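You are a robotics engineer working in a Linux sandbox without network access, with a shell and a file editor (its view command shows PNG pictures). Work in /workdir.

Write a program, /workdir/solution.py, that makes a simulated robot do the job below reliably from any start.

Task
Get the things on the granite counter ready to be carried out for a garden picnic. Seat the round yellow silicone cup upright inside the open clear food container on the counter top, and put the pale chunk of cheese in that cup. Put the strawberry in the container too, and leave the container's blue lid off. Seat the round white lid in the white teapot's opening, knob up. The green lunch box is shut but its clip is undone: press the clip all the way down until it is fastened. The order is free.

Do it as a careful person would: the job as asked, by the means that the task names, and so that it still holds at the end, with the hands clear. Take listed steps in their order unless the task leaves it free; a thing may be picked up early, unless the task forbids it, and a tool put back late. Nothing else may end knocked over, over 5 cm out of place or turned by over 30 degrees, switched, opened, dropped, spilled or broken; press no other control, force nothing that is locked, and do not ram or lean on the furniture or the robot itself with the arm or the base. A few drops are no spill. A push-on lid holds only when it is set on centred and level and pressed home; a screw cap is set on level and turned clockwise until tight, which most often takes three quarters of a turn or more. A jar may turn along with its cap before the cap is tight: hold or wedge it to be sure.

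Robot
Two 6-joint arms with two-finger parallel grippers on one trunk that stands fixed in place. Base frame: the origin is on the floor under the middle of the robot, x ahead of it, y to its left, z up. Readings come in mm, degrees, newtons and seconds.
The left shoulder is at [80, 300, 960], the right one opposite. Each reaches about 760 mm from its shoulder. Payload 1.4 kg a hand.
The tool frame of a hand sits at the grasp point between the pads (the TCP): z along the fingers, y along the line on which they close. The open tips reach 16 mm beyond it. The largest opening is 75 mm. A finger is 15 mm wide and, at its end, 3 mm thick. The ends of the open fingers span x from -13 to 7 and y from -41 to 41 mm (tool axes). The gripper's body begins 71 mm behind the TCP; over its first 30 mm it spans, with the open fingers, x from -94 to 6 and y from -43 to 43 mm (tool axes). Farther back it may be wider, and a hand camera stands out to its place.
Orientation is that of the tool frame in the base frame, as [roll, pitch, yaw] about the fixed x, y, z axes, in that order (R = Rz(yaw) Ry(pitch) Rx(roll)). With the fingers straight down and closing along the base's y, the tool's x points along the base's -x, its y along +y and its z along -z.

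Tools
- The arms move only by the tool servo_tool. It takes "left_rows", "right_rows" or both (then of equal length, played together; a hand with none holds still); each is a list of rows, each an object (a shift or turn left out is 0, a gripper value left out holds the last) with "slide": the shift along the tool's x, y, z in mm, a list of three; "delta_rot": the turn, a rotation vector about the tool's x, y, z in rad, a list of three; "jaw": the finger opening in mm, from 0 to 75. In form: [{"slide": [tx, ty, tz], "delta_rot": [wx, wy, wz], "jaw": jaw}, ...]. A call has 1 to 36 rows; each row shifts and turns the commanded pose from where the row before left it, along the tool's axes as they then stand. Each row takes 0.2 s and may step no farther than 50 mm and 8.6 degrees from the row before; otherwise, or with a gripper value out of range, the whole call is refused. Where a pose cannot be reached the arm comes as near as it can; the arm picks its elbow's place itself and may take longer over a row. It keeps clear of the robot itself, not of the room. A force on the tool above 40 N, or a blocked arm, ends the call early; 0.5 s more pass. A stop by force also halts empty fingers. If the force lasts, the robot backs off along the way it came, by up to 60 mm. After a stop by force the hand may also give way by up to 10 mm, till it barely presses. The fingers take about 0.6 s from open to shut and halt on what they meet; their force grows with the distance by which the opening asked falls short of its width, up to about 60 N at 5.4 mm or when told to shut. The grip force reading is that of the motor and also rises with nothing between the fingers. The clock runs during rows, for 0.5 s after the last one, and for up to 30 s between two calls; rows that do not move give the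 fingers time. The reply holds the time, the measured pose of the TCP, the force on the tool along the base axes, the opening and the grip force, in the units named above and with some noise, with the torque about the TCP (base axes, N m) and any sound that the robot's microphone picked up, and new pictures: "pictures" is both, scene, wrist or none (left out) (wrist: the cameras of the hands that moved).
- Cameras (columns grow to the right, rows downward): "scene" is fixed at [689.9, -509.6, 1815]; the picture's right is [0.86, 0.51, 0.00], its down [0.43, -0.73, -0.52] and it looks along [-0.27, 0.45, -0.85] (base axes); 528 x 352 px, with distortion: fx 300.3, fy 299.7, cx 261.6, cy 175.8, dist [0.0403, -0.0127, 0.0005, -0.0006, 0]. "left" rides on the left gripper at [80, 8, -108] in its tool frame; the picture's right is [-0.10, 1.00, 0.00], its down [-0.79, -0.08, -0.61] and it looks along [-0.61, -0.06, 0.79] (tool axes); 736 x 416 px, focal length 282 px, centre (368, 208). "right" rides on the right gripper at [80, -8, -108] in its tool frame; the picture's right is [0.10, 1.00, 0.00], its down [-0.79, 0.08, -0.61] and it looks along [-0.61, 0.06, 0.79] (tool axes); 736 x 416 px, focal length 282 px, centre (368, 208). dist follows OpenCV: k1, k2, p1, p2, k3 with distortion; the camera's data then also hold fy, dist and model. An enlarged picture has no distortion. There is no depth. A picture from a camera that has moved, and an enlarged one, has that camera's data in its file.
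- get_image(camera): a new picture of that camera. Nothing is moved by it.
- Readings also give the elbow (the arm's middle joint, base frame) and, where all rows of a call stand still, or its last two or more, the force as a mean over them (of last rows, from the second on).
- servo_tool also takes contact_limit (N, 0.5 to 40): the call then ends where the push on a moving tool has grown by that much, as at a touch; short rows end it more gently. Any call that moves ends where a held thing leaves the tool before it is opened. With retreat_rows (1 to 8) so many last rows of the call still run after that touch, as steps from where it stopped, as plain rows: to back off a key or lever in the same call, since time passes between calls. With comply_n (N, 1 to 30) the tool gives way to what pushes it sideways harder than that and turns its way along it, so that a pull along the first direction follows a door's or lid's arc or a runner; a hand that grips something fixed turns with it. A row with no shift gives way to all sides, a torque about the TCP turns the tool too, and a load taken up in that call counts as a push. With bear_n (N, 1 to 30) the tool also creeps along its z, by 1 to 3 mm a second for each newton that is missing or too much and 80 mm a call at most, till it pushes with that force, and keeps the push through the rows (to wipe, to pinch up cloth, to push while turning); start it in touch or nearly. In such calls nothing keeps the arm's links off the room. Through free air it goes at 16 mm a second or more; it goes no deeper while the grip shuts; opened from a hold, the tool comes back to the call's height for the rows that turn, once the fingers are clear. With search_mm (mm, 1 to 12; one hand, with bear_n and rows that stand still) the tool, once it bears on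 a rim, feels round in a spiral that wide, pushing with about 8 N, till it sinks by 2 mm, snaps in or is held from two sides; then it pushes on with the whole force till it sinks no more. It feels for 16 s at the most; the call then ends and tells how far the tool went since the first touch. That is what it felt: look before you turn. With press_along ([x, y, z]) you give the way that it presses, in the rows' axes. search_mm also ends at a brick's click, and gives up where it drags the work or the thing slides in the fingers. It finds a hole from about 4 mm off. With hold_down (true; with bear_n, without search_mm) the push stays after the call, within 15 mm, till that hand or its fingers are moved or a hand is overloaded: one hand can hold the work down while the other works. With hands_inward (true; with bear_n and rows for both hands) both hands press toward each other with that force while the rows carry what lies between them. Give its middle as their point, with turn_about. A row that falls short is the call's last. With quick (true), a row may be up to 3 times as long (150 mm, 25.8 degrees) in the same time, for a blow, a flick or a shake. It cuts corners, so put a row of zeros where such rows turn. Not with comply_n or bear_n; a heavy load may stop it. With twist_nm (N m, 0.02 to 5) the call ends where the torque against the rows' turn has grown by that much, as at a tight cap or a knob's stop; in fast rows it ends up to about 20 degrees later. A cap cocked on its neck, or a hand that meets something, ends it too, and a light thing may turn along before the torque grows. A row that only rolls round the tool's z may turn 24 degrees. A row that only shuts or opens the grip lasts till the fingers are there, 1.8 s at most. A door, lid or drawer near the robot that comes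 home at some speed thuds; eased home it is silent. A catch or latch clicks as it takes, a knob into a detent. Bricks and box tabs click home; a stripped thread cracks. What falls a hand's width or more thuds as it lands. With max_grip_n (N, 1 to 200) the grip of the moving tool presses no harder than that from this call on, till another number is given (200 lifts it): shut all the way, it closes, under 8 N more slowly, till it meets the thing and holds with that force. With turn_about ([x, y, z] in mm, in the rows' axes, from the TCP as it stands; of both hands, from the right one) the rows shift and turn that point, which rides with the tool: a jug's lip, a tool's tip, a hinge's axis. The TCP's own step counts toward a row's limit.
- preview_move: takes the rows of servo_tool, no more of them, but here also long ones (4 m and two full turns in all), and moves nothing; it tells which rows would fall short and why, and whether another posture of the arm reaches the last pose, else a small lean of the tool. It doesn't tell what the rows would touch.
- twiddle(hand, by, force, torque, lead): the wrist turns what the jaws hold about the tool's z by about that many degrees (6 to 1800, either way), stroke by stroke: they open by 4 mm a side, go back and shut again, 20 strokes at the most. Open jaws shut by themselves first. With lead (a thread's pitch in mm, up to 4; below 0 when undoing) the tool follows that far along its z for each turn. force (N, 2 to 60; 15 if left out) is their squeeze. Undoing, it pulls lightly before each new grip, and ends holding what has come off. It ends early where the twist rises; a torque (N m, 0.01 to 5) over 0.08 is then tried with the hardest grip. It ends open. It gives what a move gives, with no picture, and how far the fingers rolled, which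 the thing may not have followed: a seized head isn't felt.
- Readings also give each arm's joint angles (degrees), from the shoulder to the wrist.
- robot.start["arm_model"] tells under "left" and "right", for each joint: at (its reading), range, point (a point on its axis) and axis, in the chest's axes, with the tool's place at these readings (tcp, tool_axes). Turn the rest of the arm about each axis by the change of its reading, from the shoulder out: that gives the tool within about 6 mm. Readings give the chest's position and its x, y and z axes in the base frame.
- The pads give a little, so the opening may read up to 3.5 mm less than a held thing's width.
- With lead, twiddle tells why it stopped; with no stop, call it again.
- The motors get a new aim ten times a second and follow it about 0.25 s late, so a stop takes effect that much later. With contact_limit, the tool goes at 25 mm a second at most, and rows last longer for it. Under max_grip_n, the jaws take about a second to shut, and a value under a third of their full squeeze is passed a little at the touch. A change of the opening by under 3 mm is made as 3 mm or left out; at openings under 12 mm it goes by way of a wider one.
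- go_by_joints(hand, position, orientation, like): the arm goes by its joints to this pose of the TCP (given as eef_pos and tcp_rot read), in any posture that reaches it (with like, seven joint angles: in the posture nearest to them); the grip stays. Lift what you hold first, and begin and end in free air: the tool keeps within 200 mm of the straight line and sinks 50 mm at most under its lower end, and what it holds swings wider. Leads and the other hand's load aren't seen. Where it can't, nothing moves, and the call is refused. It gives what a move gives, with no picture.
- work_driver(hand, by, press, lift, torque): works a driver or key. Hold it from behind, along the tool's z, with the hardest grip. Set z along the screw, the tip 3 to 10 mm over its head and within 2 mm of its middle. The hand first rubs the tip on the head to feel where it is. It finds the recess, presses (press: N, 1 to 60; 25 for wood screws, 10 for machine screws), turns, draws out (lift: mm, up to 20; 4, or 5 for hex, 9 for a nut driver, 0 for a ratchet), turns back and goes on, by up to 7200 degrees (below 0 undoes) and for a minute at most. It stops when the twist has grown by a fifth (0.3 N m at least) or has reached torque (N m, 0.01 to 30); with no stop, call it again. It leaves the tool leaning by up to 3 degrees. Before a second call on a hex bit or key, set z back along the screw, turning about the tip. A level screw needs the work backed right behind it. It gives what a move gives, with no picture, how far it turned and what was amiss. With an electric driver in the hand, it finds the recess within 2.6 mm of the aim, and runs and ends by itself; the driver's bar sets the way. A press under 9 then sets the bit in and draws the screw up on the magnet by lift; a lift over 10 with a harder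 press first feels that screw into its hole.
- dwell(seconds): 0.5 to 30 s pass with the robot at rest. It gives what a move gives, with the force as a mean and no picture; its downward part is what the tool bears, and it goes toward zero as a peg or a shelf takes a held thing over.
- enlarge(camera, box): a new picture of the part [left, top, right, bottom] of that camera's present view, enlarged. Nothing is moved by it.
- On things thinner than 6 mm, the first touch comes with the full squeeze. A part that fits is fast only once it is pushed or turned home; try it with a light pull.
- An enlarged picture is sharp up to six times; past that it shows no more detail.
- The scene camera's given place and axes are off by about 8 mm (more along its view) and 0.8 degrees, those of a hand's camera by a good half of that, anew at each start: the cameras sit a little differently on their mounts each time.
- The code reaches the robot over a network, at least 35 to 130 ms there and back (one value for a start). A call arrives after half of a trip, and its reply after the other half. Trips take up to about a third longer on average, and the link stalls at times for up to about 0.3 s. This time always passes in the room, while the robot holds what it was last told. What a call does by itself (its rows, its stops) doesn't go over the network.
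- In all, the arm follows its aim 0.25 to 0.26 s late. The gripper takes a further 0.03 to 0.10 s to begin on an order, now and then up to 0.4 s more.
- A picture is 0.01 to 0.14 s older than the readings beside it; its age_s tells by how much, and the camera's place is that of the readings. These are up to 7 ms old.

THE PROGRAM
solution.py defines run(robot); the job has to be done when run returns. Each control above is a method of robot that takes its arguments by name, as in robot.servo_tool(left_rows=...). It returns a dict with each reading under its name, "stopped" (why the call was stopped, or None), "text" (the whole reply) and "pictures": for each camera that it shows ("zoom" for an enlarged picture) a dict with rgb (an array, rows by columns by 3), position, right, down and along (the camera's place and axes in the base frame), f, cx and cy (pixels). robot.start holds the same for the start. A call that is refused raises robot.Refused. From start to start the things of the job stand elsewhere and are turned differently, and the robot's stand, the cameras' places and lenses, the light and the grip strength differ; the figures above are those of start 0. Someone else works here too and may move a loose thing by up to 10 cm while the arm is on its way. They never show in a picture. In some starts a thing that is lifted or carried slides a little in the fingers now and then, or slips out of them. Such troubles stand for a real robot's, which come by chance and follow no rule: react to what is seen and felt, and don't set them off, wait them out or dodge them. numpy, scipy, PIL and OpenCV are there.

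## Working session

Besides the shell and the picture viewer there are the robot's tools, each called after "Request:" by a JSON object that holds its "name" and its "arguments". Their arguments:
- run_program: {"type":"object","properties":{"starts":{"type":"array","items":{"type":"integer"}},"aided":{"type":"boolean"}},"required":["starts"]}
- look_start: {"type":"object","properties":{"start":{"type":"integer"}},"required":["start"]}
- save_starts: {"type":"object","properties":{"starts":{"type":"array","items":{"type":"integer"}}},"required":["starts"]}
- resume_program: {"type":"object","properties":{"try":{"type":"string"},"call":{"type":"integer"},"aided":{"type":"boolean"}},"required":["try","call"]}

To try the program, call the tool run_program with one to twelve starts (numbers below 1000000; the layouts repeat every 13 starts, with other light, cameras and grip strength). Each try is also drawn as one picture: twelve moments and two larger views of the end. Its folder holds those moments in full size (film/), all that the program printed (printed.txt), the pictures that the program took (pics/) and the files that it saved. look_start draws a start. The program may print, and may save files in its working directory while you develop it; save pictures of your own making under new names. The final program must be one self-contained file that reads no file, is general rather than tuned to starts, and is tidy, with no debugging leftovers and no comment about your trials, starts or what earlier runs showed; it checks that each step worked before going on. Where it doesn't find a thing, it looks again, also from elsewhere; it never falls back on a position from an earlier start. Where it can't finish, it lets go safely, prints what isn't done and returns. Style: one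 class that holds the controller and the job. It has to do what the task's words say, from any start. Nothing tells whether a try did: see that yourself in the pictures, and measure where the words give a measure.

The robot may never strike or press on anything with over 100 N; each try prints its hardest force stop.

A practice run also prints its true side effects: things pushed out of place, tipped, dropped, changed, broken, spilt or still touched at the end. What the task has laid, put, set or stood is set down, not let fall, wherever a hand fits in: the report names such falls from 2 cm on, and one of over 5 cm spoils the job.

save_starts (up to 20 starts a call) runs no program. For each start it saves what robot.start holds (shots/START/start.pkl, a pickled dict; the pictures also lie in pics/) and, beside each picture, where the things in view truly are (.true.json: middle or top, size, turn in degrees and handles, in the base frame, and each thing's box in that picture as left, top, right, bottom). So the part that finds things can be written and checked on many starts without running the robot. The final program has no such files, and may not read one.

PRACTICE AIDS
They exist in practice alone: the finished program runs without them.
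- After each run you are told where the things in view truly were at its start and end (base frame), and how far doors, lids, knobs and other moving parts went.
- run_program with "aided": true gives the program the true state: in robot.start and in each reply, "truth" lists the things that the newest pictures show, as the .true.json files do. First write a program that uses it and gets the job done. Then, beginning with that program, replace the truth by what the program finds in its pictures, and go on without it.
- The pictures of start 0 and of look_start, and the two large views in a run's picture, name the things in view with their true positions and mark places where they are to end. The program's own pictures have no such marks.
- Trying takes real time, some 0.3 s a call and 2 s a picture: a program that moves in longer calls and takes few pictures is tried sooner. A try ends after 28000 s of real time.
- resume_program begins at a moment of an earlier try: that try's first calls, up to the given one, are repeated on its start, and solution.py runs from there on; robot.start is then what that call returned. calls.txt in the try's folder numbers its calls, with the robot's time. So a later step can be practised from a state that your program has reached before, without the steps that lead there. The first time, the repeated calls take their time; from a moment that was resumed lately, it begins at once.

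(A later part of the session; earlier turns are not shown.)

```bash
cd /workdir; cat solution.py; cat dev/lab.py; wc -l dev/core.py; sed -n 1,330p dev/core.py
```

```text
import sys
sys.path.insert(0,'/workdir/dev')
from lab import *
def run(robot):
    c=Lab(robot)
    try:
        c.survey(); c.mark('surveyed'); print({k:a[[0,1,5]] for k,a in c.at.items()})
        c.do_job()
    except BaseException:
        import traceback; traceback.print_exc(file=sys.stdout); raise
    finally: c.done()
import pickle,time
from core import *
np.set_printoptions(suppress=True,precision=1,linewidth=190)
class Rec:
    def __init__(s,robot): s.robot=robot; s.start=robot.start; s.Refused=robot.Refused; s.n=0; s.log=[]
    def __getattr__(s,name):
        def f(**kw):
            s.n+=1; r=getattr(s.robot,name)(**kw); s.log.append((s.n,name,kw,{k:v for k,v in r.items() if k!='pictures'})); return r
        return f
class Lab(Picnic):
    def __init__(s,robot,state=None):
        super().__init__(Rec(robot)); s.views=[]
        if state:
            d=pickle.load(open(state,"rb")); s.robot.n=d.pop('n'); s.__dict__.update(d)
            s.at={k:(standing(*a) if len(a)==3 else a) for k,a in s.at.items()}; s.__dict__.pop('load',0); s.__dict__.pop('base',0)
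    def mark(s,name):
        d={k:v for k,v in s.__dict__.items() if k not in('robot','views','reply')}; d['n']=s.robot.n
        pickle.dump(d,open(name+'.pkl','wb')); print('mark',name,'call',s.robot.n)
    def look(s,hand):
        p0,R0=s.pose(hand); v=super().look(hand); p,R=s.pose(hand); s.keepview(v)
        print(f' [{s.robot.n}] look',hand,v.sure and len(v.granite),'moved',p-p0,'at',p,'tilt',int(np.degrees(np.arccos(-R[2,2]))))
        return v
    def keepview(s,v):
        d=dict(v.__dict__); [d.pop(k,None) for k in('cues','shows','grey','plain')]
        d.update(n=s.robot.n,poses={h:s.pose(h) for h in SIDE},gaps={h:s.gap(h) for h in SIDE},at={k:a.copy() for k,a in s.at.items()},white=s.white.get(v.hand))
        s.views.append(d)
    def zoom(s,v,X,rad):
        u=project(v,np.array(X,float)); H,W=v.rgb.shape[:2]; r=v.K[0,0]*rad/((X-v.p)@v.C[:,2])
        box=[int(max(0,u[0]-r*W/H)),int(max(0,u[1]-r)),int(min(W,u[0]+r*W/H)),int(min(H,u[1]+r))]
        try: P=s.robot.enlarge(camera=v.hand,box=box)['pictures']['zoom']
        except Exception as e: print('zoom',box,e); return
        pr,Rr=s.reading(v.hand); pt,Rt=s.pose(v.hand)
        z=SimpleNamespace(hand=v.hand,rgb=P['rgb'],p=v.p,C=v.C,K=np.array([[P['f'],0,P['cx']-.5],[0,P['f'],P['cy']-.5],[0,0,1]]),zoom=True,raw={k:P[k] for k in P if k!='rgb'})
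        s.keepview(z); return z
    def tell(s,hand,tag='',want=None):
        r=s.reply; p,R=s.pose(hand)
        print(f' [{s.robot.n}] {tag} p',p,'' if want is None else f'err {p-want[0]} {unspin(R@want[1].T)}','F',np.array(r[hand+'_force']),'gap',r[hand+'_finger_gap'],r[hand+'_gripper_force'],r['stopped'] or '',[l for l in r['text'].split('\n') if any(w in l for w in('ound','click','thud','reach'))] or '')
    def truth(s,*names):
        for a in s.robot.log[-1][3].get('truth',[]):
            if a['name'] in names: print('   truth',a['name'],a['centre'],a.get('yaw',''),a.get('tilt',''),a.get('now',''))
    def say(s,hand,tag,start):
        r=s.robot.get_image(camera=hand) if 'truth' in s.robot.start else {}
        print('  ',tag,s.pose(hand)[0]-start,np.array(s.reply[hand+'_force']),s.gap(hand),s.reply[hand+'_gripper_force'],s.clicks,[(a['now'] if 'now' in a else (a['centre'][0],a['tilt'])) for a in r.get('truth',[]) if a['name'] in('lunch box clip','lunch box')])
    def debug(s,tag,name,at=None,support=None,was=None,view=None):
        if was is None: was=s.at.get(name)
        T=[a for a in s.robot.log[-1][3].get('truth',[]) if a['name']==NAME[name]]
        r=s.reply; mid=None if at is None else placed(np.array([0,0,THINGS[name].hull[:,2].max()/2 if name!='lid' else 20]),at)[0]
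        print(f'   {tag} {name}',*(() if at is None else (mid,at[3:],'d',(at-was)[:3] if was is not None else '',f'sup {support or 0:.2f}')),*(() if view is None or at is None else (f'fill {s.filled(view,name,at):.2f}',)),*(('gap',s.gap(s.held.hand),r[s.held.hand+'_gripper_force']) if s.held else ()),*(('TRUE',np.array(T[0]['centre']),T[0]['yaw'],T[0]['tilt']) if T else ()))
    def play(s,hand,rows,**kw):
        try: ok=super().play(hand,rows,**kw)
        except Trouble: print(f' [{s.robot.n}] !!',s.reply['stopped'],np.array(s.reply[hand+'_force'])); raise
        ex=[l[:140] for l in s.reply['text'].split('\n') if not any(l.startswith(w) for w in ('t:','left','right','chest','stops so','taken'))]
        if ex or not ok: print(f' [{s.robot.n}] !!',s.reply['stopped'],ex,np.array(s.reply[hand+'_force']))
        return ok
    def done(s): pickle.dump((s.views,s.robot.log),open('log.pkl','wb'))
def gaze(cam,target,roll=0,hand='left'):
    d=np.array(target,float)-cam; az=np.degrees(np.arctan2(d[1],d[0])); t=np.degrees(np.arctan2(norm(d[:2]),-d[2]))
    R=aimed(az,t)@turn(2,roll)@turn(1,38-12); return np.array(cam)-R@[80,8*SIDE[hand],-108],R
NAME={'box':'lunch box','cup':'muffin cup','berry':'strawberry','cheese':'parmesan chunk','teapot':'teapot','lid':'teapot lid','container':'food container'}
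1418 dev/core.py
"""Gets the picnic things on the granite counter ready, by sight and touch."""
from contextlib import suppress
from types import SimpleNamespace

import cv2
import numpy as np
from scipy import ndimage, optimize
from scipy.spatial.transform import Rotation

TOP = 914.0                                    # height of the counter top, mm
UP = np.array([0.0, 0.0, 1.0])
SIDE = {'left': 1, 'right': -1}
OTHER = {'left': 'right', 'right': 'left'}

# The arm. Joints, in degrees: swing, shoulder, elbow, wrist pitch, lean, roll.
SHOULDER = {'left': np.array([60.0, 300, 960]), 'right': np.array([60.0, -300, 960])}
HUB, UPPER_ARM, FOREARM, WRIST, ELBOW_SET = 20.0, 264.0, 252.3, 73.8, 13.8
TOOL = np.array([44.1, 0, 166.7])
STIFFNESS = np.array([80, 80, 80, 10, 10, 10])  # of the joints, N m a radian
PARK = (20, 5, 70, 86, 0, 0)
SURVEY = ((-5, 12, 62, 86, 0, 0), (-30, 15, 52, 86, 0, 0), (-15, 25, 25, 75, 0, 90),
          (-10, 25, 25, 75, 0, -90), (-25, 32, 42, 80, 0, 0))
# Spread of an arm's errors: joints, base shift, base turn, tool shift, tool turn, sag.
ARM_SPREAD = np.array([1, 1, 1.5, 3, 2, 3, 10, 5, 5, .5, .7, .6, .7, .9, 2.5, .3, .4, 1.3, .7, .7, .7, .4])

# A finger in the tool frame: its thickness along z, and its back edge.
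FINGER_Z = np.array([-62, -46, -40, -30, -20, -10, 0, 8, 16.0])
FINGER_THICK = np.array([23.5, 22.6, 20.1, 15.8, 11.5, 7.3, 5.5, 4, 2.5])
BACK_X = np.array([-94, -70, -40, -30, -20, -10, -4.0])
BACK_Z = np.array([-71, -55, -23, -10.9, 1.6, 10.4, 14.9])

# Maps of the counter top: cell to base frame, and size.
FINE, FINE_SIZE = np.array([[1.5, 0, 270], [0, 1.5, -650], [0, 0, 1]]), (480, 868)
COARSE, COARSE_SIZE = np.array([[4.0, 0, 270], [0, 4, -650], [0, 0, 1]]), (180, 326)
CELLS = np.dstack(np.meshgrid(*map(np.arange, COARSE_SIZE))) * COARSE[0, 0] + COARSE[:2, 2]


def turn(axis, degrees):
    """Rotation matrices about one coordinate axis."""
    a = np.radians(np.asarray(degrees, float))
    R = np.zeros(a.shape + (3, 3))
    i, j = (axis + 1) % 3, (axis + 2) % 3
    R[..., axis, axis] = 1
    R[..., i, i] = R[..., j, j] = np.cos(a)
    R[..., j, i] = np.sin(a)
    R[..., i, j] = -np.sin(a)
    return R


def spin(degrees):
    """Rotation matrices from rotation vectors."""
    return Rotation.from_rotvec(np.array(degrees, float), degrees=True).as_matrix()


def unspin(R):
    return Rotation.from_matrix(R).as_rotvec(degrees=True)


def flip(R):
    return np.swapaxes(R, -1, -2)


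def aimed(heading, tilt, roll=0):
    """The tool with its fingers tilted from straight down toward a heading."""
    return turn(2, heading) @ turn(1, 180 - np.asarray(tilt, float)) @ turn(2, roll)


def norm(v):
    return np.linalg.norm(v, axis=-1)


def links(hand, q):
    """Shoulder, elbow, wrist, hand root, and the tool's place and axes."""
    q = np.asarray(q, float)
    swing = turn(2, q[..., 0])
    shoulder = SHOULDER[hand] + swing[..., 0] * HUB
    elbow = shoulder + (swing @ turn(1, q[..., 1]))[..., 2] * UPPER_ARM
    wrist = elbow + (swing @ turn(1, q[..., 1] + q[..., 2] - ELBOW_SET))[..., 2] * FOREARM
    pitched = swing @ turn(1, q[..., 1:4].sum(-1))
    root = wrist + pitched[..., 2] * WRIST
    R = pitched @ turn(0, q[..., 4]) @ turn(2, q[..., 5])
    return shoulder, elbow, wrist, root, root + R @ TOOL, R


def joints(hand, p, R):
    """The joint angles for a tool pose, and the mm of reach to spare."""
    root = p - R @ TOOL - SHOULDER[hand]
    swing = np.degrees(np.arctan2(root[..., 1], root[..., 0]))
    M = flip(turn(2, swing)) @ R
    lean = -np.degrees(np.arcsin(np.clip(M[..., 1, 2], -1, 1)))
    roll = np.degrees(np.arctan2(M[..., 1, 0], M[..., 1, 1]))
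    pitch = (np.arctan2(M[..., 0, 2], M[..., 2, 2]) + 1) % (2 * np.pi) - 1
    out = norm(root[..., :2]) - HUB - WRIST * np.sin(pitch)
    up = root[..., 2] - WRIST * np.cos(pitch)
    span = np.hypot(out, up)
    bend = np.arccos(np.clip((span ** 2 - UPPER_ARM ** 2 - FOREARM ** 2) / (2 * UPPER_ARM * FOREARM), -1, 1))
    shoulder = np.degrees(np.arctan2(out, up) - np.arctan2(FOREARM * np.sin(bend), UPPER_ARM + FOREARM * np.cos(bend)))
    elbow = np.degrees(bend) + ELBOW_SET
    q = np.stack([swing, shoulder, elbow, np.degrees(pitch) - shoulder - elbow, lean, roll], -1)
    return q, UPPER_ARM + FOREARM - span


def bent_pose(hand, q, errors):
    """Where the tool truly is at these joint readings, given the arm's errors."""
    shoulder, elbow, wrist, root, _, R = links(hand, q)
    swing, weight = turn(2, q[..., 0]), root + R @ [30, 0, 70]
    sag = np.zeros(q.shape)
    for i, (joint, axis, arm) in enumerate(((shoulder, 0, 400), (elbow, 0, 300), (wrist, 0, 120), (root, 1, 40))):
        sag[..., i + 1] = errors[18 + i] * ((weight - joint) * swing[..., axis]).sum(-1) / arm
    p, R = links(hand, q + errors[:6] + sag)[4:]
    base = spin(errors[9:12])
    p = (p + R @ errors[12:15] - SHOULDER[hand]) @ base.T + SHOULDER[hand] + errors[6:9]
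    return p, base @ R @ spin(errors[15:18])


def shape(cue, profile, core=(0, 0), wall=0, top=(), extras=(), radius=0, heights=()):
    """A thing whose outside lies `profile` (offset, height) off a rectangle of half sides `core`.

    It holds its hull's points, a table of distances to it and balls (x, y, z, r) for what sticks out.
    `radius` and `heights` tell where its bulk is, `cue` which colour cue shows its outline.
    """
    profile = np.array(profile, float)
    a = np.linspace(0, np.pi / 2, 7 if core[0] else 13)
    hull = np.unique(np.vstack([np.c_[i * (core[0] + r * np.cos(a)), j * (core[1] + r * np.sin(a)), np.full(len(a), z)]
                                for r, z in profile for i in (1, -1) for j in (1, -1)]).round(3), axis=0)
    inside = np.maximum(profile[::-1] - [wall, 0], [0, wall]) if wall else np.reshape(top, (-1, 2))
    section = np.vstack([[-200, -200], [profile[0, 0], -200], profile, inside])
    section = np.vstack([section, [-200, section[-1, 1]]])
    solid = cv2.fillPoly(np.zeros((640, 640), np.uint8), [((section + 100) * 2).round().astype(np.int32)], 1)
    distance = (ndimage.distance_transform_edt(1 - solid) - ndimage.distance_transform_edt(solid)) / 2
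    extras = np.reshape(extras, (-1, 4))
    return SimpleNamespace(cue=cue, hull=hull, core=np.array(core), distance=distance, extras=extras,
                           rough=hull[::len(hull) // 40 + 1], extent=np.r_[norm(hull), norm(extras[:, :3]) + extras[:, 3]].max(),
                           radius=radius, heights=heights, yaws=range(0, 180, 10) if core[0] else (0,))


def distance_to(thing, local):
    """The distance of points, given in a thing's own frame, from that thing."""
    d = abs(local[..., :2]) - thing.core
    offset = norm(np.maximum(d, 0)) + np.minimum(d.max(-1), 0)
    cell = ((np.stack([local[..., 2], offset]) + 100) * 2 + .5).clip(0, 639).astype(int)
    distance = thing.distance[cell[0], cell[1]]
    for ball in thing.extras:
        distance = np.minimum(distance, norm(local - ball[:3]) - ball[3])
    return distance


def standing(x, y, yaw=0.0, height=0.0):
    """The pose of a thing that stands level: the middle of its foot, its tilts about x and y, and its yaw."""
    return np.array([x, y, TOP + height, 0, 0, yaw])


def axes_of(at):
    return spin(at[..., 3:] * [1, 1, 0]) @ turn(2, at[..., 5])


def pose_of(p, A):
    """The pose of a thing at this place with these axes."""
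    axis = np.cross(UP, A[:, 2])
    tilt = axis / (norm(axis) + 1e-9) * np.degrees(np.arctan2(norm(axis), A[2, 2]))
    rest = spin(-tilt) @ A
    return np.r_[p, tilt[:2], np.degrees(np.arctan2(rest[1, 0], rest[0, 0]))]


def placed(points, at):
    """A thing's points when it is at this pose, or at each of these."""
    return points @ flip(axes_of(at)) + at[..., None, :3]


def mapped(H, points):
    w = points @ H[:, :2].T + H[:, 2]
    return w[..., :2] / w[..., 2:]


def project(view, points):
    d = (points - view.p) @ view.C
    return d[..., :2] / np.maximum(d[..., 2:], 1) * view.K[0, 0] + view.K[:2, 2]


def plane_to_picture(view, height=0.0, nudge=None):
    """Homography from a level plane over the counter to the picture."""
    p, C = (view.p, view.C) if nudge is None else (view.p + nudge[:3], spin(nudge[3:]) @ view.C)
    return view.K @ C.T @ np.array([[1, 0, -p[0]], [0, 1, -p[1]], [0, 0, TOP + height - p[2]]])


def sample(image, pixels):
    u = pixels.astype(np.float32)
    return cv2.remap(image, u[..., 0], u[..., 1], cv2.INTER_LINEAR)


def blur(image, sigma):
    return cv2.GaussianBlur(image.astype(np.float32), (0, 0), sigma)


def ramp(values, low, high):
    return np.clip((values - low) / (high - low), 0, 1).astype(np.float32)


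THINGS = {
    'box': shape('green', [(10, 0), (14.5, 6.3), (14.5, 69.3), (12.7, 73.3)], core=(90.3, 54.4), radius=85, heights=(25, 60),
                 extras=[(x, y, 62, 14) for x in (-14, 0, 14) for y in (76, 92)] + [(x, 72, 48, 10) for x in (40, 60, 80)]),
    'cup': shape('yellow', [(21.4, 0), (33.8, 30.5)], wall=2, radius=26, heights=(12, 22)),
    'berry': shape('red', [(14 * np.sin(a), 11.7 - 11.7 * np.cos(a)) for a in np.linspace(.2, 2.94, 8)],
                   extras=[(0, 0, 18, 11)], radius=11, heights=(12,)),
    'cheese': shape('pale', [(1, 0), (2, 2), (2, 24), (1, 26)], core=(17, 14), radius=17, heights=(13,)),
    'teapot': shape('cool', [(45.4, 0), (52.9, 10), (60.7, 25), (67.9, 40), (71, 55), (70.2, 70), (66.3, 85), (63.3, 95),
                             (58.9, 104), (50, 111), (41.8, 117.8)], radius=55, heights=(25, 55, 85),
                    extras=[(x, 0, z, r) for x, z, r in (
                        (88, 98, 9), (98, 95, 9), (106, 89, 9), (113, 80, 9), (116, 70, 9), (114, 60, 9), (108, 50, 9),
                        (91, 35, 9), (-90, 52, 17), (-99, 62, 14), (-104, 75, 12), (-108, 87, 11), (-116, 101, 9), (-124, 115, 8))]),
    'lid': shape('cool', [(37, 0), (43.8, 8.5), (42.8, 10.5), (30, 18), (12, 24)], radius=36, heights=(13,),
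                 top=[(6, 26), (6, 30), (10, 33), (10, 37), (6, 40)]),
    'container': shape('cool', [(22, 0), (29, 50), (29, 57.5)], core=(34.5, 22.3), wall=3, radius=45, heights=(12, 45)),
}


def pinches(depth, *sites):
    """Tool poses in a thing's frame that close on sites (spot, normal, width), the tips so deep under the spot."""
    z = np.linspace(16, -60, 153)
    outline = np.r_[np.c_[0 * z + 6.5, 0 * z, z], np.c_[np.interp(z, BACK_Z, BACK_X), 0 * z, z], np.linspace([6.5, 0, 16], [-4, 0, 16], 22)]
    found = []
    for spot, normal, width in sites:
        normal = normal / norm(normal)
        down = normal * normal[2] - UP
        down /= norm(down)
        for angle in range(0, 86, 5):
            along, _, deep = turn(1, -angle) @ outline.T
            section = along[abs(deep - deep.max() + depth) < .5]
            middle = [min((section.min() + section.max()) / 2, section.min() + 10), 0, deep.max() - depth]
            for y in (normal, -normal):
                R = np.c_[np.cross(y, down), y, down]
                found.append((spot - R @ middle, R @ turn(1, -angle), -down, width))
    p, R, out, width = map(np.array, zip(*found))
    return SimpleNamespace(p=p, R=R, out=out, width=width)


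def handling(pinch, squeeze, wide, narrow, host=None, rest=0, spots=None, lean=0, over=0):
    """How a thing is moved: its pinches, their force and the jaws' play before and after them.

    It belongs in `host`, `rest` mm over its foot. It is carried `over` mm above that foot, and may be let go
    within the bounds `spots` of the host's frame, leaning by up to `lean` degrees.
    """
    return SimpleNamespace(**locals())


HANDLING = {
    'lid': handling(pinches(7, ([0, 0, 35], [0, 1, 0], 20)), 30, 24, 14,
                    'teapot', 109, ((0, 0), (0, 0), (110.5, 110.5)), 0, 135),
    'berry': handling(pinches(7, ([0, 0, 13], [0, 1, 0], 28)), 4, 24, 4,
                      'container', 3, ((-40, 40), (-28, 28), (5, 18)), 10, 72),
    'cup': handling(pinches(12, ([32.8, 0, 30.5], [.93, 0, -.37], 3)), 8, 22, 10,
                    'container', 3, ((-23, 23), (-11, 11), (5, 18)), 5, 72),
    'cheese': handling(pinches(9, ([0, 0, 17], [0, 1, 0], 32), ([0, 0, 17], [1, 0, 0], 38)), 4, 24, 5,
                       'cup', 18, ((-2, 2), (-2, 2), (20, 30)), 10, 69),
    'container': handling(pinches(18, *[([x, 50 * s, 57.5], [0, s, -.1], 3) for x in (-22, 0, 22) for s in (1, -1)],
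                                  *[([62 * s, 0, 57.5], [s, 0, -.1], 3) for s in (1, -1)]), 20, 22, 12)}


class Trouble(Exception):
    """Something is not as the plan needs it."""


class Picnic:
    """The controller of both arms and the job."""

    def __init__(self, robot):
        self.robot = robot
        self.reply = robot.start
        self.errors = {hand: np.zeros(len(ARM_SPREAD)) for hand in SIDE}
        self.fixes = {hand: [] for hand in SIDE}
        self.mount = {}
        self.white = {}
        self.texture = np.zeros(FINE_SIZE[::-1], np.float32)
        self.cover = np.zeros(FINE_SIZE[::-1], np.float32)
        self.edge = None
        self.at = {}
        self.doubted = set()
        self.held = None
        self.home = None
        self.clicks = 0
        self.chance = np.random.default_rng(0)

    # ---------------------------------------------------------------- moving

    def reading(self, hand):
        """The tool's pose as the motors tell it."""
        roll, pitch, yaw = self.reply[hand + '_tcp_rot']
        return np.array(self.reply[hand + '_eef_pos'], float), turn(2, yaw) @ turn(1, pitch) @ turn(0, roll)

    def posture(self, hand):
        return joints(hand, *self.reading(hand))[0]

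    def gap(self, hand):
        return self.reply[hand + '_finger_gap']

    def pose(self, hand):
        """The tool's true pose."""
        return bent_pose(hand, self.posture(hand), self.errors[hand])

    def order_for(self, hand, p, R):
        """The pose to ask for so that the tool truly gets to (p, R)."""
        ask_p, ask_R = p, R
        for _ in range(3):
            q = joints(hand, ask_p, ask_R)[0]
            plain_p, plain_R = links(hand, q)[4:]
            true_p, true_R = bent_pose(hand, q, self.errors[hand])
            ask_p, ask_R = p + plain_p - true_p, R @ flip(true_R) @ plain_R
        return ask_p, ask_R

    def play(self, hand, rows, **options):
        """Send rows; tells whether they ran to their end."""
        for i in range(0, len(rows), 36):
            self.reply = self.robot.servo_tool(**{hand + '_rows': rows[i:i + 36]}, **options)
            self.clicks += any(line.startswith('heard') and 'click' in line for line in self.reply['text'].splitlines())
            stop = self.reply['stopped']
            if stop and (self.held or 'left the tool' not in stop):
                raise Trouble(stop)
            if stop or 'out of reach' in self.reply['text']:
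                return False
        return True

    @staticmethod
    def rows(places, axes, jaw=None):
        """The steps from each of these poses to the next."""
        rows = [{'slide': (R0.T @ (p - p0)).tolist(), 'delta_rot': np.radians(unspin(R0.T @ R)).tolist()}
                for p0, R0, p, R in zip(places, axes, places[1:], axes[1:])]
        if jaw is not None:
            rows[0]['jaw'] = float(jaw)
        return rows
```

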